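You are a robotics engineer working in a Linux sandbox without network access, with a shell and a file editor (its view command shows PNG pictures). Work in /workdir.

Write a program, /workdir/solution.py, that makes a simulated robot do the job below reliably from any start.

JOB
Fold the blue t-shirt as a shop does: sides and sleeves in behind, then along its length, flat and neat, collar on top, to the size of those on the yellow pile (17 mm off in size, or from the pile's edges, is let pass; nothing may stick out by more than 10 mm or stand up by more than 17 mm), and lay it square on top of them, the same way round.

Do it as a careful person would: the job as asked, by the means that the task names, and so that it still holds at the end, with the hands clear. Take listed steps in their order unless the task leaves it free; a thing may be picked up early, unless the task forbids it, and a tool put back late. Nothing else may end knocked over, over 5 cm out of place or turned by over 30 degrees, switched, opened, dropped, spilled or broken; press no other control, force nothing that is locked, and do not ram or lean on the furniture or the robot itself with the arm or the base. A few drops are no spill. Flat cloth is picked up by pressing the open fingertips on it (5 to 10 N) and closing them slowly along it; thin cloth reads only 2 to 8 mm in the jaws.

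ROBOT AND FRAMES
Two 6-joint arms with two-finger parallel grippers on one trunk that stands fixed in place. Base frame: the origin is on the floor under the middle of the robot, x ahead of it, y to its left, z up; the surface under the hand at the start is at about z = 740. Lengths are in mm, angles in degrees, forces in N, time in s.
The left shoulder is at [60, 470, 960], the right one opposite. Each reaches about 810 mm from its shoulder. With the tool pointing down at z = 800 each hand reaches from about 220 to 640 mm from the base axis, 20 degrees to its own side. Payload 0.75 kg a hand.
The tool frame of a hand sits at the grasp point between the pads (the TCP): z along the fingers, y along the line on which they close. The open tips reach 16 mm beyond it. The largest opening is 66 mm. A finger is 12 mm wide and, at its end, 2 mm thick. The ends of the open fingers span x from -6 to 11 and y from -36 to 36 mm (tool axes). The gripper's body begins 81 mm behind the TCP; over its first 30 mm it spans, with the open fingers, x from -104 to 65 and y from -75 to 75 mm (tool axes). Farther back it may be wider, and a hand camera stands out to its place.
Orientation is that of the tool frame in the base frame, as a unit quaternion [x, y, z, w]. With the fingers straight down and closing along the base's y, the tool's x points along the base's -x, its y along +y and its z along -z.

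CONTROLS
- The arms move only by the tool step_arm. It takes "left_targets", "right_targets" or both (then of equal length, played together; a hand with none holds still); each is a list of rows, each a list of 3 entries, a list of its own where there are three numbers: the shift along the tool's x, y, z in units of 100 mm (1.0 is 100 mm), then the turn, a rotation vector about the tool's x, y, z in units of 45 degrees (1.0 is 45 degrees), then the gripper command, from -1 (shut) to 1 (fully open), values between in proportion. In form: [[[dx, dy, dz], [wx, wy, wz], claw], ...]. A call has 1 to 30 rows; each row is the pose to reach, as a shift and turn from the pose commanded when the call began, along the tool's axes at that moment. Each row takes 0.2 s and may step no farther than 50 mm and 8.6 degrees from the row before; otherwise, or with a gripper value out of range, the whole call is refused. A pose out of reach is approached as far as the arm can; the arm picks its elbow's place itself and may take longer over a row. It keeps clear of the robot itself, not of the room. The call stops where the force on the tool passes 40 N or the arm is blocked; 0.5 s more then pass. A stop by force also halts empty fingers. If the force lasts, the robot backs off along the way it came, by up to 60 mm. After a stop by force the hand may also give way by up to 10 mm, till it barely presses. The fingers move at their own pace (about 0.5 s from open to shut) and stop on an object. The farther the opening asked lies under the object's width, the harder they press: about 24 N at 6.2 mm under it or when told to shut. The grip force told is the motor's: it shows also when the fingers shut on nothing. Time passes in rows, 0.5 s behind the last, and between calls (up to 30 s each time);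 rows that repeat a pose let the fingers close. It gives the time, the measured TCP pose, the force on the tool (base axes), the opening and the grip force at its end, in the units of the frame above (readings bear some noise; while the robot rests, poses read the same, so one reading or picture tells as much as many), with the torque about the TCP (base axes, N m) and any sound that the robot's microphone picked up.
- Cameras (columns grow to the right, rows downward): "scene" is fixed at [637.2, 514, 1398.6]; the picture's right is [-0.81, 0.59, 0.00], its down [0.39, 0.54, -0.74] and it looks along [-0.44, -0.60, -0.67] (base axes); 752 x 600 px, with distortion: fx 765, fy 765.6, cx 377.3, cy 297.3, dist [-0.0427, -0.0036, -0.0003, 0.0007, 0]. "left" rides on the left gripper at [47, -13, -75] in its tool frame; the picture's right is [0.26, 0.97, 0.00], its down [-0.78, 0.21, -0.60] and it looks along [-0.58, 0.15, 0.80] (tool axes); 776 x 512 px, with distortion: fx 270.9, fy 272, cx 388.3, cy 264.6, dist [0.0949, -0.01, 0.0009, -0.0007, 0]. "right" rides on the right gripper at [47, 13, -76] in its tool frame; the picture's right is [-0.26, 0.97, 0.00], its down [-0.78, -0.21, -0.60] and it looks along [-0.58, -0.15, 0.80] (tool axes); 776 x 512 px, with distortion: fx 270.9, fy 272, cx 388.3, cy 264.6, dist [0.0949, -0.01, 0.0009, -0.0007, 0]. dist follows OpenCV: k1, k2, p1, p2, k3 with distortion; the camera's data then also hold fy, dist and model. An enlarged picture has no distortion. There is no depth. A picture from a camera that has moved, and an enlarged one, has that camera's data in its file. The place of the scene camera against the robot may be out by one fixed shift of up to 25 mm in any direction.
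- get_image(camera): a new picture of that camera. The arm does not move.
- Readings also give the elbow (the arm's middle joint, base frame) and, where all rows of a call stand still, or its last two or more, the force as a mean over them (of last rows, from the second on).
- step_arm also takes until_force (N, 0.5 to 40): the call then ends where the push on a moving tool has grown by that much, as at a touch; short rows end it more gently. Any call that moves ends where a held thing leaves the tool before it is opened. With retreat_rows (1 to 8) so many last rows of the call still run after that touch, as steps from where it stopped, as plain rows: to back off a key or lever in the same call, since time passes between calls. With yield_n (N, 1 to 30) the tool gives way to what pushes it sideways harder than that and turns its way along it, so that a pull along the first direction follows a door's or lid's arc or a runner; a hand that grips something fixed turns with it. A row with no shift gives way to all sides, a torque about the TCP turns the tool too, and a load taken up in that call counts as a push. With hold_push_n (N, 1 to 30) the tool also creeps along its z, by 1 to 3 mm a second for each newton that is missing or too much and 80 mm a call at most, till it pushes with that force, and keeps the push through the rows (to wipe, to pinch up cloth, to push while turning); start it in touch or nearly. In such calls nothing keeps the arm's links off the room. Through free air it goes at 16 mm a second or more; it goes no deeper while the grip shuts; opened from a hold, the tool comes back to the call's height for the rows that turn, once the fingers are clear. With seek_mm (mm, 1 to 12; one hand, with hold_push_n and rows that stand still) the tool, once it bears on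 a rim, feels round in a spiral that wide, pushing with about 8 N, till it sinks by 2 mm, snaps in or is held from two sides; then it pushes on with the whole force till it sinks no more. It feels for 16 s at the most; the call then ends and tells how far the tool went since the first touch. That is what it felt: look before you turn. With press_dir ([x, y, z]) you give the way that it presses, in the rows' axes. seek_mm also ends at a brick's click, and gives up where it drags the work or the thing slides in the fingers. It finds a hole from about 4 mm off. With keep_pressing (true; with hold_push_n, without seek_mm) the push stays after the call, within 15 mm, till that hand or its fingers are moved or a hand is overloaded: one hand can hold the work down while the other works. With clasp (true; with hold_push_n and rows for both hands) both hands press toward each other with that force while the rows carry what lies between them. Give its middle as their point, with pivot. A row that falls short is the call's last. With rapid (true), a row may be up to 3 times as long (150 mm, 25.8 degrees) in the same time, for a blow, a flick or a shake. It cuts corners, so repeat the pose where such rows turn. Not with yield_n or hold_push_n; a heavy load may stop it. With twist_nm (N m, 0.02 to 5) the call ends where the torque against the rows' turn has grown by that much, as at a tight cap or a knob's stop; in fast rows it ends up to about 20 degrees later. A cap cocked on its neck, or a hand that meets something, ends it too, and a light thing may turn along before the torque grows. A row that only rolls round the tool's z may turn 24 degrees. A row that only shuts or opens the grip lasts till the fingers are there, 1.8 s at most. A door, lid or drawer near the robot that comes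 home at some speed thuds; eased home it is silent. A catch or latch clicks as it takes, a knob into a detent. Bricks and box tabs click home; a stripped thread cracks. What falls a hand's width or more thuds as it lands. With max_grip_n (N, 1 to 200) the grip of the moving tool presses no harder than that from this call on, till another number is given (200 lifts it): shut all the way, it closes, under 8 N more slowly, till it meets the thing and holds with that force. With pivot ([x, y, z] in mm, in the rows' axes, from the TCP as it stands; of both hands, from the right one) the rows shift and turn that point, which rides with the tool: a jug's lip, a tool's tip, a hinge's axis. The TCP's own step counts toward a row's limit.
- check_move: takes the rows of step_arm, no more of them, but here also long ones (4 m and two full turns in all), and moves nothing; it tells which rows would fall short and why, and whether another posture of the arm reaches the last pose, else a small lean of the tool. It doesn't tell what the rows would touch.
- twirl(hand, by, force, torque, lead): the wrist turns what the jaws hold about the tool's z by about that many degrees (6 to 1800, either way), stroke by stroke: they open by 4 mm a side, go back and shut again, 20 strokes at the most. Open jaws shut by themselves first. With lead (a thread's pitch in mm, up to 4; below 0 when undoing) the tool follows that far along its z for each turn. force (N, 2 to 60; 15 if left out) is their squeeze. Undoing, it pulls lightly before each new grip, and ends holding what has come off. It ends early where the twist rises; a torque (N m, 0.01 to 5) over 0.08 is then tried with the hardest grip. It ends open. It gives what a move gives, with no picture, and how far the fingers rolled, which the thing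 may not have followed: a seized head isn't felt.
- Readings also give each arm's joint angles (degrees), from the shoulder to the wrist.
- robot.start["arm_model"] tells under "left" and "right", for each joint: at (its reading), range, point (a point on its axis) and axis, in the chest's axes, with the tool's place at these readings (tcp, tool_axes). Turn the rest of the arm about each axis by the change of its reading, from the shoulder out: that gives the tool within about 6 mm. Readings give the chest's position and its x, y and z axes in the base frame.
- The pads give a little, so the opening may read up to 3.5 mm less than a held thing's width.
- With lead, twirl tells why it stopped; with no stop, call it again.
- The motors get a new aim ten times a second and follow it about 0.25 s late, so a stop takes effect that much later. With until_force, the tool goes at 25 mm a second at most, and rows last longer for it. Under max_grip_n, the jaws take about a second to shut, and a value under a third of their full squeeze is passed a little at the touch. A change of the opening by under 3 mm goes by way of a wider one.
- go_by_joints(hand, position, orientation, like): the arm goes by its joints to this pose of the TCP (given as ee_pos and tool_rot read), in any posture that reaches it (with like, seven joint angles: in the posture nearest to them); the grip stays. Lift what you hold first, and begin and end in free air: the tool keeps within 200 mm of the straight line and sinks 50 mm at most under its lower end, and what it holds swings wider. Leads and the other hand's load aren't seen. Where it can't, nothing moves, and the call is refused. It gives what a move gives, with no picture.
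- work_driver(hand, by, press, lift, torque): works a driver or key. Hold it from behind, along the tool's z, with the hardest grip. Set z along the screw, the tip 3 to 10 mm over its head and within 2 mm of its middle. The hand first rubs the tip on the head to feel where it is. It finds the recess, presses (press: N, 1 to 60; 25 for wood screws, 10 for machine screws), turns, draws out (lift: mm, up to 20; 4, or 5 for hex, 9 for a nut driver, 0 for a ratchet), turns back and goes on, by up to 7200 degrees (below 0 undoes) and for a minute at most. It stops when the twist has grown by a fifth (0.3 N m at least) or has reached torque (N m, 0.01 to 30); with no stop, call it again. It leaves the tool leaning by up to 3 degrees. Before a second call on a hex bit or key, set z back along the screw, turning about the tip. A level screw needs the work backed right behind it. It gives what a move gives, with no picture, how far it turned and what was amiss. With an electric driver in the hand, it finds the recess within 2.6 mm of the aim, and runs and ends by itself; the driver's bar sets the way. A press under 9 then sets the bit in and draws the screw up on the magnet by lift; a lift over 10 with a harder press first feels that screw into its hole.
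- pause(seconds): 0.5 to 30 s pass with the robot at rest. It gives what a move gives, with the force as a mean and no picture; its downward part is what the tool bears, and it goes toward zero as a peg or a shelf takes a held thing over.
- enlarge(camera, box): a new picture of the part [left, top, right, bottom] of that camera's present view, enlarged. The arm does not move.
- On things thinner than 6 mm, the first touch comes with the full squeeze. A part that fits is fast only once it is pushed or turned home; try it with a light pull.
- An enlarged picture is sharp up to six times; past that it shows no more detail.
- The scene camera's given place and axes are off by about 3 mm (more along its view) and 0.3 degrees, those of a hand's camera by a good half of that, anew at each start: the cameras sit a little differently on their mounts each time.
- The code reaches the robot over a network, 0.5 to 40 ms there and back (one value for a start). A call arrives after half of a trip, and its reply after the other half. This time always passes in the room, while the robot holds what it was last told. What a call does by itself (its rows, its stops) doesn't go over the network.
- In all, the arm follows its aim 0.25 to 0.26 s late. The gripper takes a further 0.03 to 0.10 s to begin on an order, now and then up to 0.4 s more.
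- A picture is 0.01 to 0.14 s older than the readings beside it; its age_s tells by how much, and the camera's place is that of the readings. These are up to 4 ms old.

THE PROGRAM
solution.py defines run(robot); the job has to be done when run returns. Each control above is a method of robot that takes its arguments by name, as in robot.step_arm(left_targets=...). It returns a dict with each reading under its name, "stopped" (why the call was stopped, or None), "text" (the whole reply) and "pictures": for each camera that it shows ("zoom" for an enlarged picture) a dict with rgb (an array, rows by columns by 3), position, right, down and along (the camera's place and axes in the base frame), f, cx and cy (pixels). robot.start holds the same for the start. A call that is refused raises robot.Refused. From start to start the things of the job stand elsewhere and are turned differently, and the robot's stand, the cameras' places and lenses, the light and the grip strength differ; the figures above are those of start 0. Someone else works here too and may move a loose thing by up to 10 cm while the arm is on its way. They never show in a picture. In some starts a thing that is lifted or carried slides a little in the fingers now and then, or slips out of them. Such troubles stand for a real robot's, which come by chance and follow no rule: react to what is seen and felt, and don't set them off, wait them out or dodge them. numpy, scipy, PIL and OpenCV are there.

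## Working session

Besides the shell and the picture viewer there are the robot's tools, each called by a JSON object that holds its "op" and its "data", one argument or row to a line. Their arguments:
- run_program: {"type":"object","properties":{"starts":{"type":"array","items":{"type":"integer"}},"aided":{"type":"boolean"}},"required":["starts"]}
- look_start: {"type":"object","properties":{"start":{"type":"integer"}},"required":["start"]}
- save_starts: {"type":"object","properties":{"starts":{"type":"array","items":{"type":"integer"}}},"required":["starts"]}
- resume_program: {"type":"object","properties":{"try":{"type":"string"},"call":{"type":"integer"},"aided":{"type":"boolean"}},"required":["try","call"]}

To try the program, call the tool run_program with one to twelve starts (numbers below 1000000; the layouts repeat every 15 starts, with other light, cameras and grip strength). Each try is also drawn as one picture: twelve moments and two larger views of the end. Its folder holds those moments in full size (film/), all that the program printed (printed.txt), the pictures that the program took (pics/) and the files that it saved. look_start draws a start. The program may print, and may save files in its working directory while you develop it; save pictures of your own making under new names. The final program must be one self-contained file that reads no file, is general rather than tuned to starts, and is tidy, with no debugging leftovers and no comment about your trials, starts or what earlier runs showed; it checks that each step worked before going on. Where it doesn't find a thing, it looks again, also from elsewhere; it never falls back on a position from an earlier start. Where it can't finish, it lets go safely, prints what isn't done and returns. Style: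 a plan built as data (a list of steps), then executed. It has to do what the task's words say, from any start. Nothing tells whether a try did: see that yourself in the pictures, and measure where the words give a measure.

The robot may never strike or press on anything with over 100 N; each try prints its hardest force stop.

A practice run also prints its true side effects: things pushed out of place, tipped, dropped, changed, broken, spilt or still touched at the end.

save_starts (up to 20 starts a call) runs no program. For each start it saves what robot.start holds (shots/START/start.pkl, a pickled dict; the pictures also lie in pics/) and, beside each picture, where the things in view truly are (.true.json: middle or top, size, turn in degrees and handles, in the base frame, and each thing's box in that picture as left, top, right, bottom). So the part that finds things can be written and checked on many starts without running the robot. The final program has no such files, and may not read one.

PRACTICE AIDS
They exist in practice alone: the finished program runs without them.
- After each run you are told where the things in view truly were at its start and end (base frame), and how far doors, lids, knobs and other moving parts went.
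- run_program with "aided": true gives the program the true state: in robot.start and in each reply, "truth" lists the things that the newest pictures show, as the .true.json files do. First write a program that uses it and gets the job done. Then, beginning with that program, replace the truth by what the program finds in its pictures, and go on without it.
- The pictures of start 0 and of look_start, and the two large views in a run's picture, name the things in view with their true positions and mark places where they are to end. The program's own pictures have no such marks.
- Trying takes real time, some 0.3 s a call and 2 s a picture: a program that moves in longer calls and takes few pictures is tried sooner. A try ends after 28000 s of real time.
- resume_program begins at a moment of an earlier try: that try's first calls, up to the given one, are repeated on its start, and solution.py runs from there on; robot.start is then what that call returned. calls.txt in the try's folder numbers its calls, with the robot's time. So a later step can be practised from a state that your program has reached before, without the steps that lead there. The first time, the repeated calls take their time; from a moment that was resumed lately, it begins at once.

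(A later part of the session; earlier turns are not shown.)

View /workdir/view/a.png

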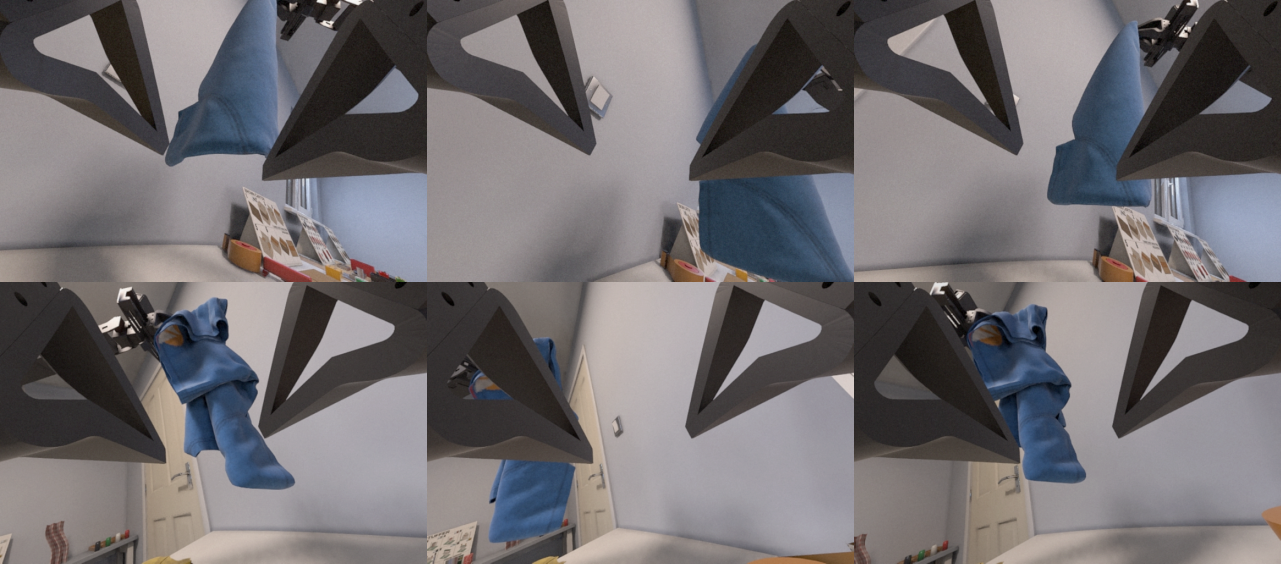

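```bash
cd /workdir; wc -l src/*.py; cat src/a_geometry.py src/b_arms.py
```

```text
  215 src/a_geometry.py
  183 src/b_arms.py
  264 src/c_vision.py
  200 src/d_skills.py
  386 src/e_steps.py
  114 src/f_plan.py
 1362 total
"""Fold the blue t-shirt and lay it on the yellow pile. Lengths in mm, angles in degrees."""
import collections
import itertools
import re

import cv2
import numpy as np
from scipy import ndimage
from scipy.spatial.transform import Rotation, Slerp
import json, pickle, time  #dbg
LOG = open('log.txt', 'w')  #dbg
np.set_printoptions(precision=1, suppress=True, linewidth=200)  #dbg
def log(*a): print(__import__('re').sub(r'(\.\d)\d+', r'\1', ' '.join(map(str, a)).replace('np.float64', '')) if a[0] != '  look' else ' '.join(map(str, a)), file=LOG, flush=True)  #dbg

HANDS = ("left", "right")
OTHER = {"left": "right", "right": "left"}
SIDE = {"left": 1, "right": -1}
SHOULDER = {hand: np.array([60.0, 470.0 * SIDE[hand], 960.0]) for hand in HANDS}
MIRROR = {"left": np.array([-1, 1, 1, -1, 1, -1]), "right": np.ones(6)}
UPPER_ARM, FOREARM, HAND_LENGTH, ELBOW_KINK = 305.9, 300.0, 199.7, 11.3
FINGERS_DOWN = np.diag([-1.0, 1.0, -1.0])
OPEN, SHUT = 66.0, 0.0
GRIPPER_BODY = np.array([*itertools.product((-36, 36), (-76, 76), (-81, -111)),
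                         *itertools.product((-104, 65), (-30, 30), (-81, -111))], float)
FINGERTIP, GRIP_DEPTH = 16.0, 12.0
PACKET = np.array([226.0, 186.0])
PILE_HEIGHT = 42.0
P = {}  #dbg
TABLE, STAND_FACE, STAND_TOP = 740.0, 190.0, 827.0
UP = np.array([0.0, 0.0, 1.0])


class Setback(Exception):
    """A step did not give what the next one needs."""


class OutOfReach(Setback):
    """The arm could not follow its rows."""


# ---------------------------------------------------------------- geometry

def wrap(angle, period=360):
    return (angle + period / 2) % period - period / 2


def heading(angle):
    return np.array([np.cos(np.radians(angle)), np.sin(np.radians(angle))])


def angle_of(vector):
    return float(np.degrees(np.arctan2(vector[1], vector[0])))


def length(vector):
    return float(np.linalg.norm(vector))


def at(point, z):
    return np.array([point[0], point[1], z], float)


def about(axis, angle):
    """Rotation about the x (0), y (1) or z (2) axis."""
    c, s = heading(angle)
    i, j = (axis + 1) % 3, (axis + 2) % 3
    matrix = np.eye(3)
    matrix[i, i], matrix[i, j], matrix[j, i], matrix[j, j] = c, -s, s, c
    return matrix


def turn_between(first, second):
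    return float(np.degrees(np.arccos(np.clip((np.trace(first.T @ second) - 1) / 2, -1, 1))))


def tool(yaw=0.0, lean=0.0, toward=None):
    """Fingers down and turned by yaw, then leaned so that the tips point to the bearing toward."""
    toward = yaw if toward is None else toward
    return about(2, toward) @ about(1, -lean) @ about(2, yaw - toward) @ FINGERS_DOWN


def sideways(hand, ahead, yaw, lean):
    """Fingers pointing in at a strip of cloth from the hand's own side."""
    return tool(ahead - SIDE[hand] * yaw, lean)


def bearing(hand, point):
    return angle_of(np.asarray(point)[:2] - SHOULDER[hand][:2])


def farthest(hand, y, reach):
    """The x at which the line y is the given reach away from the shoulder."""
    return SHOULDER[hand][0] + np.sqrt(max(0.0, reach ** 2 - (y - SHOULDER[hand][1]) ** 2))


def links(q):
    """The frames of an arm's six links."""
    angles = (q[0], q[1] + ELBOW_KINK - 90, q[2] - ELBOW_KINK, q[3], q[4], q[5])
    return list(itertools.accumulate(map(about, (2, 1, 1, 0, 1, 0), angles), np.matmul))


def joint_axes(q):
    return np.array([frame[:, axis] for frame, axis in zip(links(q), (2, 1, 1, 0, 1, 0))])


def forward(hand, q):
    _, upper, fore, _, _, last = links(q)
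    point = SHOULDER[hand] + UPPER_ARM * upper[:, 0] + FOREARM * fore[:, 0] + HAND_LENGTH * last[:, 0]
    return point, np.column_stack([-last[:, 2], last[:, 1], last[:, 0]])


def stretch(hand, point, axes):
    """Distance from the shoulder to the wrist."""
    return length(point - HAND_LENGTH * axes[:, 2] - SHOULDER[hand])


def inverse(hand, point, axes, roll=0.0):
    """Joint angles for a tool pose, with the forearm's roll nearest to the given one."""
    wrist = point - HAND_LENGTH * axes[:, 2] - SHOULDER[hand]
    d = min(length(wrist), UPPER_ARM + FOREARM - 1)
    rise = angle_of((length(wrist[:2]), wrist[2]))
    rise += np.degrees(np.arccos((UPPER_ARM ** 2 + d ** 2 - FOREARM ** 2) / (2 * UPPER_ARM * d)))
    bend = np.degrees(np.arccos((d ** 2 - UPPER_ARM ** 2 - FOREARM ** 2) / (2 * UPPER_ARM * FOREARM)))
    fore = about(2, angle_of(wrist)) @ about(1, bend - rise)
    m = fore.T @ np.column_stack([axes[:, 2], axes[:, 1], -axes[:, 0]])
    q4, q5 = angle_of((-m[2, 0], m[1, 0])), angle_of((m[0, 0], length(m[1:, 0])))
    if abs(wrap(q4 - roll)) > 90:
        q4, q5 = wrap(q4 + 180), -q5
    rest = (about(0, q4) @ about(1, q5)).T @ m
    return np.array([angle_of(wrist), 90 - ELBOW_KINK - rise, bend + ELBOW_KINK, q4, q5, angle_of(rest[1:, 1])])


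def roll_limit(q):
    """A nearly straight wrist tilts sideways only by spinning the forearm; this much of that is allowed."""
    bent, sideways = np.abs(q[4] * heading(q[3]))
    return 3 * bent + 6 * max(0.0, sideways - 15)


def on_point(hand, point, q):
    """Joint angles that keep the wrist as in q and bring the tool to a point close by."""
    for _ in range(3):
        tip, elbow = forward(hand, q)[0], SHOULDER[hand] + UPPER_ARM * links(q)[1][:, 0]
        levers = np.radians(np.cross(joint_axes(q)[:3], tip - [SHOULDER[hand], SHOULDER[hand], elbow]))
        q = q + np.r_[np.linalg.solve(levers @ levers.T + 0.5 * np.eye(3), levers @ (point - tip)), 0, 0, 0]
    return q


def with_roll(hand, point, q, roll):
    """Joint angles near q with the given roll of the forearm: the tool stays on the point and tilts a little."""
    excess = wrap(q[3] - roll)
    q = np.r_[q[:3], roll, q[4] * heading(excess)[0], wrap(q[5] + excess)]
    return on_point(hand, point, q) if abs(excess) > 0.01 else q


def offset_joints(hand, q, offsets):
    """Joint angles that turn the tool about as the offsets would, but leave its point where it is."""
    return on_point(hand, forward(hand, q)[0], q + offsets)


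def true_pose(hand, q, zero):
    """The joints' zero errors turn the tool; its point is where the robot reads it."""
    return forward(hand, q)[0], forward(hand, q + zero)[1]


def easy_inverse(hand, point, axes):
    q = inverse(hand, point, axes)
    return with_roll(hand, point, q, np.clip(q[3], -roll_limit(q), roll_limit(q)))


def joint_path(hand, start, poses):
    """Joint angles along tool poses; the wrist turns over only where it cannot keep its usual posture."""
    path = [start] + [easy_inverse(hand, *pose) for pose in poses]
    if np.abs(np.diff(path, axis=0)[:, 3:]).max() < 45:
        return path
    path = [start]
    for point, axes in poses:
        last = path[-1]
        q = inverse(hand, point, axes, last[3])
        roll = last[3] + wrap(q[3] - last[3]) * q[4] ** 2 / (q[4] ** 2 + 8 ** 2)
        q = with_roll(hand, point, q, np.clip(roll, -165, 165))
        path.append(np.r_[q[:5], np.clip(last[5] + wrap(q[5] - last[5]), -165, 165)])
    return path


def reaches(hand, point, axes, limit=570.0):
    body = point + GRIPPER_BODY @ axes.T
    if not 170 < stretch(hand, point, axes) < limit or np.any((body[:, 0] < STAND_FACE) & (body[:, 2] < STAND_TOP)):
        return False
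    q = inverse(hand, point, axes)
    return -98 < q[1] < 69 and abs(q[3]) < min(80, roll_limit(q) + 1) and -98 < q[4] < 119 and abs(q[5]) < 165


def leaned(hand, point, axes, least=0, limit=570.0):
    """The given tool axes, leaned away from the shoulder, and swivelled if need be, no more than it takes to reach."""
    frame = about(2, bearing(hand, point))
    for swivel, lean in itertools.product((0, 12, -12, 24, -24, 36, -36), range(least, 100, 2)):
        tilted = frame @ about(1, -lean) @ frame.T @ about(2, swivel) @ axes
        if reaches(hand, point, tilted, min(596, limit + max(0, lean - 40) * 0.6)):
            return tilted
    raise Setback(f"the {hand} hand does not reach {np.round(point)}")


def pinch_axes(hand, tips, closing=None, slack=0.7):
    """Tool axes that put both fingertips level on a spot, closing as nearly as may be along the given bearing."""
    natural = bearing(hand, tips)
    wanted = natural if closing is None else natural + wrap(closing - 90 - natural, 180)
    choices = sorted(itertools.product(range(-90, 91, 5), range(-12, 53, 4)), key=lambda c: abs(c[0]) + slack * abs(c[1]))
    for limit in (560, 585):
        for swivel, lean in choices:
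            axes = tool(wanted + swivel, lean)
            point = tips - FINGERTIP * axes[:, 2]
            if reaches(hand, point - 8 * UP, axes, limit) and reaches(hand, point + 70 * UP, axes, limit + 10):
                return axes
    raise Setback(f"the {hand} hand cannot pinch at {np.round(tips)}")


# ---------------------------------------------------------------- motion

class Arms:
    """Both arms, moved in true poses: the joints' zero errors are taken out of aims and readings."""

    ROW_TIME, ROW_SHIFT, ROW_TURN = 0.2, 46.0, 7.5

    def __init__(self, robot):
        self.robot = robot
        self.reading = robot.start
        self.zero = {hand: np.zeros(6) for hand in HANDS}
        self.sent = {hand: self.read_pose(hand) for hand in HANDS}
        self.planned = {hand: self.read_joints(hand) for hand in HANDS}
        self.jaws = {hand: OPEN for hand in HANDS}
        self.adrift = set(HANDS)
        self.truth = None; self.t0 = time.time()  #dbg

    def read_joints(self, hand):
        return np.delete(self.reading[hand + "_joint angles"], 2) * MIRROR[hand]

    def read_pose(self, hand):
        axes = Rotation.from_quat(self.reading[hand + "_tool_rot"]).as_matrix()
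        return np.array(self.reading[hand + "_ee_pos"], float), axes

    def pose(self, hand):
        return true_pose(hand, self.read_joints(hand), self.zero[hand])

    def place(self, hand):
        return self.pose(hand)[0]

    def aim(self, hand):
        return forward(hand, self.planned[hand])

    def to_send(self, hand, q):
        """The pose that the robot must be told for these true joint angles."""
        return forward(hand, offset_joints(hand, q, -self.zero[hand]))

    def lift_force(self, hand):
        return self.reading[hand + "_ft_force"][2]

    def holds(self, hand):
        return self.jaws[hand] == SHUT and self.reading[hand + "_width"] > 0.7

    def set_zero(self, hand, zero):
        self.planned[hand] = offset_joints(hand, self.planned[hand], zero - self.zero[hand])
        self.zero[hand] = zero

    def command(self, control, **arguments):
        try:
            self.reading = control(**arguments)
        except self.robot.Refused as refusal:
            raise Setback(f"the robot refused a move: {refusal}") from refusal

    def send_by_joints(self, hand, pose, like):
        self.command(self.robot.go_by_joints, hand=hand, position=pose[0].tolist(),
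                     orientation=Rotation.from_matrix(pose[1]).as_quat().tolist(),
                     like=np.insert(like * MIRROR[hand], 2, 0).tolist())

    def go_by_joints(self, hand, goal):
        q = easy_inverse(hand, *goal)
        self.send_by_joints(hand, self.to_send(hand, q), q - self.zero[hand])
        self.sent[hand], self.planned[hand] = self.to_send(hand, q), q
        if length(self.place(hand) - goal[0]) > 60:
            self.take_aim(hand)
            log('go_by_joints stopped', hand, self.reading['stopped'])  #dbg
            raise Setback("a move was stopped")

    def take_aim(self, hand):
        """Make the robot's commanded pose a known one: the place where the hand stands."""
        self.sent[hand] = self.read_pose(hand)
        q = inverse(hand, *self.sent[hand], self.read_joints(hand)[3])
        self.planned[hand] = offset_joints(hand, q, self.zero[hand])
        self.adrift.discard(hand)
        try:
            self.send_by_joints(hand, self.sent[hand], q)
        except Setback:
            pass
            log('take_aim refused', hand)  #dbg

    def play(self, tracks):
        """Send rows of (true joint angles, opening) for one hand or both."""
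        for first in range(0, len(next(iter(tracks.values()))), 30):
            chunk = {hand: track[first:first + 30] for hand, track in tracks.items()}
            targets = {}
            for hand, track in chunk.items():
                origin, frame = self.sent[hand]
                targets[hand + "_targets"] = rows = []
                for q, jaws in track:
                    point, axes = self.to_send(hand, q)
                    turn = Rotation.from_matrix(frame.T @ axes).as_rotvec(degrees=True)
                    rows.append([(frame.T @ (point - origin) / 100).tolist(), (turn / 45).tolist(),
                                 float(np.clip(2 * jaws / OPEN - 1, -1, 1))])
            self.command(self.robot.step_arm, **targets)
            for hand, track in chunk.items():
                self.planned[hand], self.jaws[hand] = track[-1]
                self.sent[hand] = self.to_send(hand, self.planned[hand])
                log('  t=%.1f r=%.0f #%d' % (self.reading['time'], time.time() - self.t0, self.robot._n), hand[0], self.aim(hand)[0].round(), 'err', self.place(hand) - self.aim(hand)[0], 'rot %.0f' % turn_between(self.pose(hand)[1], self.aim(hand)[1]), 'w', self.reading[hand + '_width'], 'F', self.reading[hand + '_ft_force'], 'q', track[-1][0].round())  #dbg
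            stopped = self.reading["stopped"]
            short = [float(mm) for mm in re.findall(r"short by ([\d.]+) mm", self.reading["text"])]
            if stopped or short: log('STOP', stopped, [l for l in self.reading['text'].splitlines() if 'row' in l])  #dbg
            if stopped or max(short, default=0) > 20:
                for hand in chunk:
                    self.take_aim(hand)
                raise Setback("a move was stopped") if stopped else OutOfReach("a move fell short")
            if short:
                self.adrift.update(chunk)

    def follow(self, paths, speed, jaws=None, rest=0, ease=True):
        """Run along finely sampled joint paths together, at about the given speed."""
        costs = []
        for hand, path in paths.items():
            poses = [forward(hand, q) for q in path]
            costs.append([max(length(b[0] - a[0]) / min(self.ROW_SHIFT, speed * self.ROW_TIME),
                              turn_between(a[1], b[1]) / self.ROW_TURN, np.abs(v - u).max() / 16, 1e-4)
                          for a, b, u, v in zip(poses, poses[1:], path, path[1:])])
        along = np.r_[0, np.cumsum(np.max(costs, axis=0))]
        ramp = 3.0 if ease and along[-1] > 2 else 1.0
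        for count in itertools.count(1):
            pace = np.minimum(1, np.minimum(np.arange(1, count + 1), np.arange(count, 0, -1)) / ramp)
            if pace.sum() >= along[-1]:
                break
        marks = np.cumsum(pace) / pace.sum()
        tracks = {}
        for hand, path in paths.items():
            start = self.jaws[hand]
            end = start if jaws is None else jaws[hand] if isinstance(jaws, dict) else jaws
            track = [(np.array([np.interp(mark * along[-1], along, joint) for joint in np.transpose(path)]),
                      start + (end - start) * mark) for mark in marks]
            tracks[hand] = track[:-1] + [(track[-1][0], end)] * (1 + rest)
        self.play(tracks)

    def swing(self, goals, speed=240, **how):
        """Go to {hand: (point, axes)} with all joints turning evenly."""
        for hand, goal in goals.items():
            if hand in self.adrift:
                self.take_aim(hand)
            if abs(self.read_joints(hand)[3]) > 90 or abs(self.read_joints(hand)[3] - self.planned[hand][3]) > 60:
                self.go_by_joints(hand, goal)
        for last_try in (False, True):
            try:
                return self.follow({hand: np.linspace(self.planned[hand], easy_inverse(hand, *goal), 40)
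                                    for hand, goal in goals.items()}, speed, **how)
            except OutOfReach:
                if last_try:
                    raise
                for hand, goal in goals.items():
                    self.go_by_joints(hand, goal)

    def trace(self, stations, speed=180, **how):
        """Go in straight lines through a list of {hand: (point, axes)}."""
        paths = {}
        for hand in stations[0]:
            stops, poses = [self.aim(hand)] + [station[hand] for station in stations], []
            for (p0, a0), (p1, a1) in zip(stops, stops[1:]):
                parts = np.linspace(0, 1, 21)[1:]
                poses += zip(p0 + np.outer(parts, p1 - p0), Slerp([0, 1], Rotation.from_matrix([a0, a1]))(parts).as_matrix())
            paths[hand] = joint_path(hand, self.planned[hand], poses)
        self.follow(paths, speed, **how)

    def shifted(self, shifts):
        return {hand: (self.aim(hand)[0] + shift, self.aim(hand)[1]) for hand, shift in shifts.items()}

    def trued(self, goals):
        """Aims that make up for the joints' present lag and sag."""
        return {hand: (point + self.aim(hand)[0] - self.place(hand), axes) for hand, (point, axes) in goals.items()}

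    def shift(self, shifts, speed=150, **how):
        self.trace([self.shifted(shifts)], speed, **how)

    def look(self, hand):
        reply = self.robot.get_image(camera=hand)
        for t in reply.get('truth') or []:  #dbg
            if t['name'].startswith('blue'): self.truth = t; log('  truth', {k: t[k] for k in ('own_corners', 'neck', 'lies_open', 'top_z')})  #dbg
        log('  look', hand, self.robot._n, json.dumps([self.read_joints(hand).tolist(), self.zero[hand].round(2).tolist()]))  #dbg
        return View(reply["pictures"][hand], hand, self.read_joints(hand), self.zero[hand])

    def look_from_afar(self):
        return View(self.robot.get_image(camera="scene")["pictures"]["scene"])

def peek(arms, tag):  #dbg
    R = arms.robot.get_image(camera='scene').get('truth') or []  #dbg
    log('peek', tag, [fingertips(arms, h).round() for h in HANDS], *[[t.get(k) for k in ('own_corners', 'neck', 'top_z')] for t in R if t['name'].startswith('blue')], [(t['centre'][:2], t['yaw']) for t in R if 'yellow' in t['name'] and t['centre'][2] > 760])  #dbg
```

```bash
cd /workdir; cat src/c_vision.py
```

```text
# ---------------------------------------------------------------- seeing

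class View:
    """A picture with the camera's true pose; that of a hand camera follows from the arm's joints."""

    def __init__(self, picture, hand=None, joints=None, zero=None):
        self.hand, self.joints, self.rgb = hand, joints, picture["rgb"]
        self.lens = np.array([[picture["f"], 0, picture["cx"]], [0, picture["fy"], picture["cy"]], [0, 0, 1]])
        self.dist = np.array(picture["dist"], float)
        self.position = np.array(picture["position"], float)
        self.axes = np.column_stack([picture["right"], picture["down"], picture["along"]])
        if hand:
            point, axes = forward(hand, joints)
            self.mount = axes.T @ (self.position - point), axes.T @ self.axes
            self.locate(zero)
        self.red, self.green, self.blue = np.log(cv2.GaussianBlur(np.float32(self.rgb), (0, 0), 1) + 6).transpose(2, 0, 1)

    def locate(self, zero):
        point, axes = true_pose(self.hand, self.joints, zero)
        self.position, self.axes = point + axes @ self.mount[0], axes @ self.mount[1]

    def sight(self, pixels):
        """Pixels as (x, y, 1) in the camera's axes."""
        flat = cv2.undistortPointsIter(np.reshape(pixels, (-1, 1, 2)).astype(float), self.lens, self.dist,
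                                       None, None, (3, 30, 1e-7)).reshape(-1, 2)
        return np.column_stack([flat, np.ones(len(flat))])

    def rays(self, pixels):
        rays = self.sight(pixels) @ self.axes.T
        return rays / np.linalg.norm(rays, axis=1, keepdims=True)

    def unhidden(self, x, y):
        """Whether the open fingers leave this line of sight free."""
        if not self.hand:
            return True
        x = x * SIDE[self.hand]
        one = (y > -0.37 - 0.06 * x) & (x < -0.28) & (x < -0.396 - 0.58 * y)
        two = (x > 0.265 + 0.22 * y) & (y > -0.3375 + 0.45 * x)
        return ~(one | two)

    def project(self, points):
        """Columns and rows of points, and whether the picture shows them."""
        local = (points - self.position) @ self.axes
        depth = np.maximum(local[..., 2], 1e-3)
        x, y = np.clip(local[..., 0] / depth, -3, 3), np.clip(local[..., 1] / depth, -3, 3)
        k1, k2, p1, p2, _ = self.dist
        r2 = x * x + y * y
        gain = 1 + k1 * r2 + k2 * r2 * r2
        column = (x * gain + 2 * p1 * x * y + p2 * (r2 + 2 * x * x)) * self.lens[0, 0] + self.lens[0, 2]
        row = (y * gain + p1 * (r2 + 2 * y * y) + 2 * p2 * x * y) * self.lens[1, 1] + self.lens[1, 2]
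        rows, columns = self.rgb.shape[:2]
        inside = (column > 1) & (column < columns - 2) & (row > 1) & (row < rows - 2) & (r2 < 3.5)
        return column, row, inside & self.unhidden(x, y)

    def sample(self, layer, points):
        column, row, shown = self.project(points)
        return ndimage.map_coordinates(np.float32(layer), [row, column], order=1), shown

    def cloth(self):
        return grown(self.blue - self.red > 0.55, self.blue - self.red > 0.25)

    def yellow(self):
        return (np.minimum(self.red, self.green) - self.blue > 0.6) & (self.red - self.green < 0.45)

    def pile(self):
        return self.yellow() | self.cloth()

    def orange(self):
        return (self.red - self.blue > 0.6) & (self.red - self.green > 0.2)

    def straight_edges(self):
        """For each straight edge of the room, the normal of its plane through the camera, scaled by its length."""
        grey = np.log(cv2.GaussianBlur(np.float32(self.rgb).mean(2), (0, 0), 1) / 12 + 1) * 80
        finder = cv2.createLineSegmentDetector(cv2.LSD_REFINE_STD, 0.8, 0.6, 1.0)
        found = finder.detect(np.uint8(np.clip(grey, 0, 255)))[0]
        if found is None:
            return np.zeros((0, 3))
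        ends = found.reshape(-1, 2, 2)
        first, last = self.sight(ends[:, 0]), self.sight(ends[:, 1])
        keep = (np.linalg.norm(ends[:, 0] - ends[:, 1], axis=1) > 25) & self.unhidden(*((first + last) / 2).T[:2])
        first, last = (p / np.linalg.norm(p, axis=1, keepdims=True) for p in (first, last))
        return np.cross(first, last)[keep]


def grown(seed, within, least=30):
    labels, count = ndimage.label(within)
    good = np.bincount(labels[seed & within], minlength=count + 1) > least
    return good[labels]


def joint_zeros(views):
    """The joints' zero errors that make the room's edges level, upright and square to the robot."""
    edges = [view.straight_edges() for view in views]
    size = np.linalg.norm(np.vstack(edges), axis=1)

    def slants(zero):
        normals, levers = [], []
        for view, found in zip(views, edges):
            view.locate(zero)
            normals.append(found @ view.axes.T)
            levers.append(np.cross(joint_axes(view.joints + zero)[None], normals[-1][:, None]))
        return np.vstack(normals) / size[:, None], np.radians(np.vstack(levers)) / size[:, None, None]

    normals, levers = slants(np.zeros(6))
    wrists = np.array(list(itertools.product(np.arange(-9, 9.1, 1.5), repeat=3)))
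    slant = np.abs(normals + np.einsum("gj,njk->gnk", wrists, levers[:, 3:])).min(2)
    zero = np.r_[0, 0, 0, wrists[(np.exp(-(slant / 0.02) ** 2) @ size).argmax()]]
    prior = np.diag(1 / np.array([0.5, 0.5, 0.5, 3, 3, 3]) ** 2)
    for _ in range(12):
        normals, levers = slants(zero)
        each, axis = np.arange(len(size)), np.abs(normals).argmin(1)
        slant, lever = normals[each, axis], levers[each, :, axis]
        weight = np.exp(-(slant / 0.015) ** 2) / (0.008 ** 2 + (0.002 / size) ** 2)
        zero = zero - np.linalg.solve((lever.T * weight) @ lever + prior, (lever.T * weight) @ slant + prior @ zero)
    slants(zero)
    return zero


CELL = 2.0
GRID = np.stack(np.meshgrid(np.arange(170, 760, CELL), np.arange(-640, 580, CELL), indexing="ij"), -1)


def from_above(views, layer, z):
    """A layer of the pictures as a map of the level z; near and steep views count most. Unseen cells are NaN."""
    points = np.dstack([GRID, np.full(GRID.shape[:2], z)])
    total, weights = np.zeros(GRID.shape[:2]), np.zeros(GRID.shape[:2])
    for view in views:
        value, shown = view.sample(layer(view), points)
        distance = np.linalg.norm(points - view.position, axis=-1)
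        weight = shown * ((view.position[2] - z) / distance) ** 8 / distance ** 2
        total, weights = total + weight * value, weights + weight
    return total / np.where(weights > 0, weights, np.nan)


def largest(mask, least=400):
    labels, _ = ndimage.label(ndimage.binary_opening(mask, iterations=1))
    sizes = np.bincount(labels.ravel(), minlength=2)[1:]
    return ndimage.binary_fill_holes(labels == 1 + sizes.argmax()) if sizes.max() >= least else None


def shirt_map(views, z=TABLE + 6):
    mask = largest(from_above(views, View.cloth, z) > 0.5)
    if mask is None:
        raise Setback("the blue shirt is not in sight")
    return mask


class Outline:
    """A patch on the table in its own axes: along (away from the robot) and across (to the left)."""

    def __init__(self, mask, ahead=None):
        self.points = GRID[mask]
        self.turn_to(wrap(cv2.minAreaRect(np.float32(self.points))[2], 90) if ahead is None else ahead)

    def turn_to(self, ahead):
        self.ahead, self.axes = ahead, np.array([heading(ahead), heading(ahead + 90)])
        self.local = self.points @ self.axes.T
        low, high = self.local.min(0) - CELL / 2, self.local.max(0) + CELL / 2
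        self.near, self.size, self.centre = low[0], high - low, (low + high) / 2 @ self.axes

    def point(self, along, across):
        """In the base frame; along counts from the near end."""
        return np.array([self.near + along, across]) @ self.axes

    def edges(self, first, last):
        """Rows of (along, left edge, right edge)."""
        rows = [(along, self.local[np.abs(self.local[:, 0] - self.near - along) < 2.5, 1])
                for along in np.arange(first, last + 1, 4.0)]
        rows = [(along, row.max(), row.min()) for along, row in rows if len(row)]
        if not rows:
            raise Setback("the shirt is shorter than it should be")
        return np.array(rows)

    def edge(self, hand, first, last):
        return float(np.median(self.edges(first, last)[:, 1 + HANDS.index(hand)]))

    def middle(self, first, last):
        return (self.edge("left", first, last) + self.edge("right", first, last)) / 2

    def width(self, first, last):
        return self.edge("left", first, last) - self.edge("right", first, last)

    def ends(self, across):
        """Where a lengthwise line enters and leaves the outline."""
        along = self.local[np.abs(self.local[:, 1] - across) < 3, 0] - self.near
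        if not len(along):
            raise Setback("the shirt is narrower than it should be")
        return along.min(), along.max()

    def collar(self, near):
        """Across, the middle of the two points of the collar, between which the far end dips."""
        across = np.arange(self.local[:, 1].min() + 4, self.local[:, 1].max() - 4, CELL)
        far = ndimage.gaussian_filter1d([float(self.ends(each)[1]) for each in across], 1.5)
        score = sum(weight * np.interp(across + side * offset, across, far)
                    for side in (-1, 1) for offset, weight in ((0, -0.25), (22, -0.25), (48, 1), (68, -0.5)))
        return across[np.where(np.abs(across - near) < 55, score, -np.inf).argmax()]

    def straighten(self, near, far):
        """Turn the axes to the line through the middles of two stretches."""
        for _ in range(2):
            self.turn_to(self.ahead + angle_of((np.mean(far) - np.mean(near), self.middle(*far) - self.middle(*near))))
        return self.ahead


def pile_outline(views, topped=False):
    """The yellow pile, with the blue shirt if that lies on top."""
    layer, height = (View.pile, 1.1) if topped else (View.yellow, 0.5)
    mask = largest(from_above(views, layer, TABLE + height * PILE_HEIGHT) > 0.5, 3000)
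    return None if mask is None else Outline(mask)


def outermost(points, direction, depth=6):
    """The tip of an outline in a direction."""
    reach = points @ direction
    middle = points[reach > reach.max() - depth].mean(0)
    return middle + (reach.max() - middle @ direction) * direction


def right_bound(views, start):
    """The y at which the bare table ends, going right from start."""
    warmth = from_above(views, lambda view: view.red - view.blue, TABLE + 15)
    bright = from_above(views, lambda view: view.green, TABLE + 15)
    table = np.nanmedian(warmth[bright > np.nanpercentile(bright, 70)])
    things = ndimage.binary_opening(warmth > table + 0.33, iterations=2) & (GRID[..., 0] > 250) & (GRID[..., 0] < 610)
    ys = np.r_[GRID[0, 0, 1], GRID[0, things.sum(0) > 4, 1]]
    return ys[ys < start].max()


def table_edges(views, pile):
    """The x of the table's near edge and the y of its left edge: where the brightness steps most."""
    bright = np.nan_to_num(from_above(views, lambda view: view.green, TABLE))
    xs, ys = GRID[:, 0, 0], GRID[0, :, 1]
    rise = np.median(ndimage.gaussian_filter1d(bright, 2, 0, order=1)[:, np.abs(ys + 50) < 250], axis=1)
    fall = np.median(ndimage.gaussian_filter1d(bright, 2, 1, order=1)[np.abs(xs - 450) < 190], axis=0)
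    beyond = ys > min(pile.points[:, 1].max() + 6, ys[-2])
    return xs[rise[xs < 320].argmax()], ys[beyond][fall[beyond].argmin()]


def print_area(views, mask):
    """Square millimetres of the shirt that are not blue: its front bears a print by the hem."""
    inside = ndimage.binary_erosion(cv2.fillConvexPoly(np.zeros(mask.shape, np.uint8),
                                                       cv2.convexHull(cv2.findNonZero(np.uint8(mask))), 1), iterations=2)
    orange = from_above(views, View.orange, TABLE + 6) > 0.5
    return (inside & orange & ndimage.binary_dilation(mask, iterations=12)).sum() * CELL ** 2


def hanging_cloth(views, holder):
    """Points under the holding hand that are cloth in all the views."""
    across, down = np.arange(-130, 131, 4.0), np.arange(-600, -100, 4.0)
    points = holder + np.stack(np.meshgrid(across, across, down, indexing="ij"), -1).reshape(-1, 3)
    points = points[points[:, 2] > TABLE + 40]
    for view in views:
        value, shown = view.sample(view.cloth(), points)
        points = points[shown & (value > 0.5)]
    return points


def lowest(points):
    if len(points) < 30:
        raise Setback("no cloth is seen hanging from the hand")
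    bottom = np.sort(points[:, 2])[3]
    return at(np.median(points[points[:, 2] < bottom + 13], axis=0), bottom)
```

```bash
cd /workdir; cat src/d_skills.py
```

```text
# ---------------------------------------------------------------- skills

def mirrored(hand, x, y, z):
    return np.array([x, SIDE[hand] * y, z], float)


def rest_pose(hand):
    return mirrored(hand, 330, 300, 1100), tool()


def overlook(arms, lane):
    """Pictures of the table round the lane from both hands."""
    views = []
    for x, lean in ((385, 10), (290, 0)):
        points = {hand: mirrored(hand, x, max(SIDE[hand] * lane + 170, 130), 1180) for hand in HANDS}
        arms.swing({hand: (point, leaned(hand, point, tool(-20 * SIDE[hand], lean))) for hand, point in points.items()},
                   jaws=OPEN)
        views += [arms.look(hand) for hand in HANDS]
    return views


def fingertips(arms, hand):
    point, axes = arms.pose(hand)
    return point + FINGERTIP * axes[:, 2]


def shut(arms, hands, rows=5):
    """Close the jaws slowly; whether each hand has got cloth. A layer that pops out of them stops the move."""
    for parts in (np.linspace(1, 0, rows + 1)[1:], [0, 0]):
        try:
            arms.play({hand: [(arms.planned[hand], arms.jaws[hand] * part) for part in (*parts, 0)]
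                       for hand in hands})
            break
        except Setback:
            continue
    return all(arms.holds(hand) for hand in hands)


def pinch(arms, grips, refine=None, press=True):
    """Pinch flat cloth. grips: {hand: (spot for the fingertips, tool axes, opening)}.

    refine(hand, view, spot) gives a better spot from a close look.
    """
    spots = {hand: np.array(grip[0], float) for hand, grip in grips.items()}
    arms.swing({hand: (spot - FINGERTIP * axes[:, 2] + 75 * UP, axes) for hand, (spot, axes, _) in grips.items()},
               jaws=OPEN)
    arms.shift({hand: -35 * UP for hand in grips}, 120)
    if refine:
        spots = {hand: at(refine(hand, arms.look(hand), spot[:2]), spot[2]) for hand, spot in spots.items()}
    misses = {hand: spots[hand] + 40 * UP - fingertips(arms, hand) for hand in grips}
    arms.shift({hand: miss + 15 * UP for hand, miss in misses.items()}, jaws={h: g[2] for h, g in grips.items()})
    arms.shift({hand: -51 * UP for hand in grips}, 120)
    for _ in range(9 if press else 0):
        loose = [hand for hand in grips if arms.lift_force(hand) < 8 or fingertips(arms, hand)[2] > spots[hand][2] + 20]
        if not loose:
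            break
        arms.shift({hand: -4 * UP for hand in loose})
    log('pinch miss', {h: fingertips(arms, h) - spots[h] for h in grips})  #dbg
    return shut(arms, list(grips))


def let_go(arms, hands, opening=28):
    """Open a little and draw the fingers straight back, then up."""
    arms.shift({hand: 2 * UP for hand in hands}, 5, jaws=opening, ease=False)
    back = {hand: -35 * arms.aim(hand)[1][:, 2] for hand in hands}
    back = {hand: way if reaches(hand, arms.aim(hand)[0] + way, arms.aim(hand)[1], 605) else way / 4 + 25 * UP
            for hand, way in back.items()}
    arms.trace([arms.shifted(back), arms.shifted({hand: 2 * back[hand] + 40 * UP for hand in hands})], 150)


def pinch_both(arms, grips):
    if not pinch(arms, grips):
        let_go(arms, HANDS)
        raise Setback("the fingers did not get the cloth")
    log('widths', [arms.reading[h + '_width'] for h in HANDS])  #dbg


def check_hold(arms, hands=HANDS):
    if not all(arms.holds(hand) for hand in hands):
        raise Setback("the cloth slipped out of the fingers")


def abreast(x, y, z, spacing, yaw, least=0):
    """Poses of both hands side by side, turned towards each other by yaw."""
    points = {hand: np.array([x, y + SIDE[hand] * spacing / 2, z]) for hand in HANDS}
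    return {hand: (point, leaned(hand, point, tool(-yaw * SIDE[hand]), least)) for hand, point in points.items()}


def carrying(hand, grip, upright, limit=570):
    """The pose that holds pinched cloth at a point, leaned no more than needed."""
    axes = leaned(hand, grip - GRIP_DEPTH * upright[:, 2] / 2, upright, 0, limit)
    return grip - GRIP_DEPTH * axes[:, 2], axes


def level_pose(hand, point, lean=80):
    return point, tool(bearing(hand, point), lean)


def hang(arms, holder):
    """Hold the shirt up high by one hand, the other out of its way."""
    free = OTHER[holder]
    arms.swing({holder: level_pose(holder, mirrored(holder, 420, 20, 1390), 86),
                free: level_pose(free, mirrored(free, 400, 290, 1020), 70)},
               jaws={holder: SHUT, free: OPEN}, rest=4)
    check_hold(arms, [holder])


def grab_lowest(arms, holder, depth):
    """Take the hanging shirt's lowest tip with the free hand; gives the length of cloth between the hands."""
    hand = OTHER[holder]

    def before(target):
        point, axes = level_pose(hand, target)
        return point - 140 * axes[:, 2] - 10 * UP, axes

    arms.swing({hand: before(at(arms.place(holder), 925))}, jaws=OPEN)
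    for _ in range(3):
        top, front = arms.place(holder), arms.look(hand)
        points = hanging_cloth([front], top)
        tip = lowest(points[np.abs((points - top)[:, :2] @ heading(bearing(hand, top))) < 12])
        if tip[2] < 955 or top[2] < 1180:
            break
        arms.swing({holder: level_pose(holder, at(top, max(1170, top[2] + 915 - tip[2])))}, 150, rest=2)
    aside = at(tip + mirrored(hand, 10, 240, 0), max(tip[2], 850) + 65)
    arms.swing({hand: (aside, tool(bearing(hand, aside) - 38 * SIDE[hand], 78))})
    side = arms.look(hand)
    tip = lowest(hanging_cloth([front, side], top))
    log('tip', tip)  #dbg
    if tip[2] < 845:
        raise Setback("the tip hangs too low to be taken")
    arms.swing({hand: before(tip + 22 * UP)}, jaws=OPEN)
    tip = lowest(hanging_cloth([side, arms.look(hand)], top))
    log('tip', tip)  #dbg
    axes = arms.aim(hand)[1]
    target = tip + 22 * UP + depth * axes[:, 2] + arms.aim(hand)[0] - arms.place(hand)
    arms.trace([{hand: (target - 70 * axes[:, 2], axes)}, {hand: (target, axes)}], 130)
    if shut(arms, [hand], 3):
        return length(arms.place(hand) - top)
    arms.shift({hand: -110 * axes[:, 2]}, jaws=OPEN)
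    return None


def closer_tip(outward, inside, radius=36):
    """A refine for pinch: the spot that lies by the vector inside from the tip of the cloth that points outward."""
    def refine(hand, view, spot):
        direction = heading(outward[hand])
        span = np.arange(-radius, radius + 1.0)
        offsets = np.stack(np.meshgrid(span, span), -1).reshape(-1, 2)
        points = spot - inside[hand] + offsets[np.linalg.norm(offsets, axis=1) < radius]
        value, _ = view.sample(view.cloth(), np.column_stack([points, np.full(len(points), TABLE + 5)]))
        if (value > 0.5).sum() < 40:
            return spot
        log('closer', hand, outermost(points[value > 0.5], direction) + inside[hand] - spot)  #dbg
        return outermost(points[value > 0.5], direction) + inside[hand]
    return refine



def held(tips, axes):
    return tips - FINGERTIP * axes[:, 2], axes


def view_pile(arms, near):
    """Pictures of the pile from above its near corners."""
    views = []
    for aside in (-75, 45):
        point = np.array([np.clip(near[0] - 70, 300, 440), near[1] + aside, 1140])
        arms.swing({"left": (point, leaned("left", point, tool()))}, jaws=OPEN)
        views.append(arms.look("left"))
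    return views


def pushing_pose(start, end, normal):
    """A hand, its tool axes and its opening for a push along the table from start to end."""
    choices = itertools.product(HANDS, range(-90, 91, 15), (30, 38, 46, 20, 10, 0, -10, -20))
    for hand, swivel, lean in sorted(choices, key=lambda choice: abs(choice[1]) + abs(choice[2] - 30) - 2 * min(choice[2], 0)):
        natural = bearing(hand, start)
        axes = tool(natural + wrap(normal + swivel - natural, 180), lean, normal + swivel)
        if all(reaches(hand, *held(at(point, TABLE + height), axes), 580) for point in (start, end) for height in (5, 60)):
            return hand, axes, 12 if swivel else OPEN
    raise Setback("no hand can push the pile")


def push_pile(arms, centre, shift):
    """Slide the pile along x or y with the spread fingertips at its foot; it turns to lie square against both."""
    way = angle_of(shift)
    touch = centre - heading(way) * (PACKET / 2 + 8)
    start, end = touch - 24 * heading(way), touch + shift + 5 * heading(way) + (10 * (shift[0] < -1), 0)
    start[0] = max(start[0], STAND_FACE + 24)
    hand, axes, opening = pushing_pose(start, end, way)
    arms.swing({OTHER[hand]: rest_pose(OTHER[hand]), hand: carrying(hand, at(start, TABLE + 150), axes)}, jaws=opening)
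    arms.trace([{hand: held(at(start, TABLE + 38), axes)}], 120)
    arms.shift({hand: at(start, TABLE + 13) - fingertips(arms, hand)}, 60)
    peek(arms, 'push')  #dbg
    arms.shift({hand: at(end - start, 0)}, 50)
    log('pushed', hand, axes[:, 2], opening, fingertips(arms, hand), end)  #dbg
    arms.trace([arms.shifted({hand: at(-18 * heading(way), 10)}),
                {hand: carrying(hand, at(end - 22 * heading(way), TABLE + 150), axes)}], 120)
    arms.swing({hand: rest_pose(hand)}, jaws=OPEN)
```

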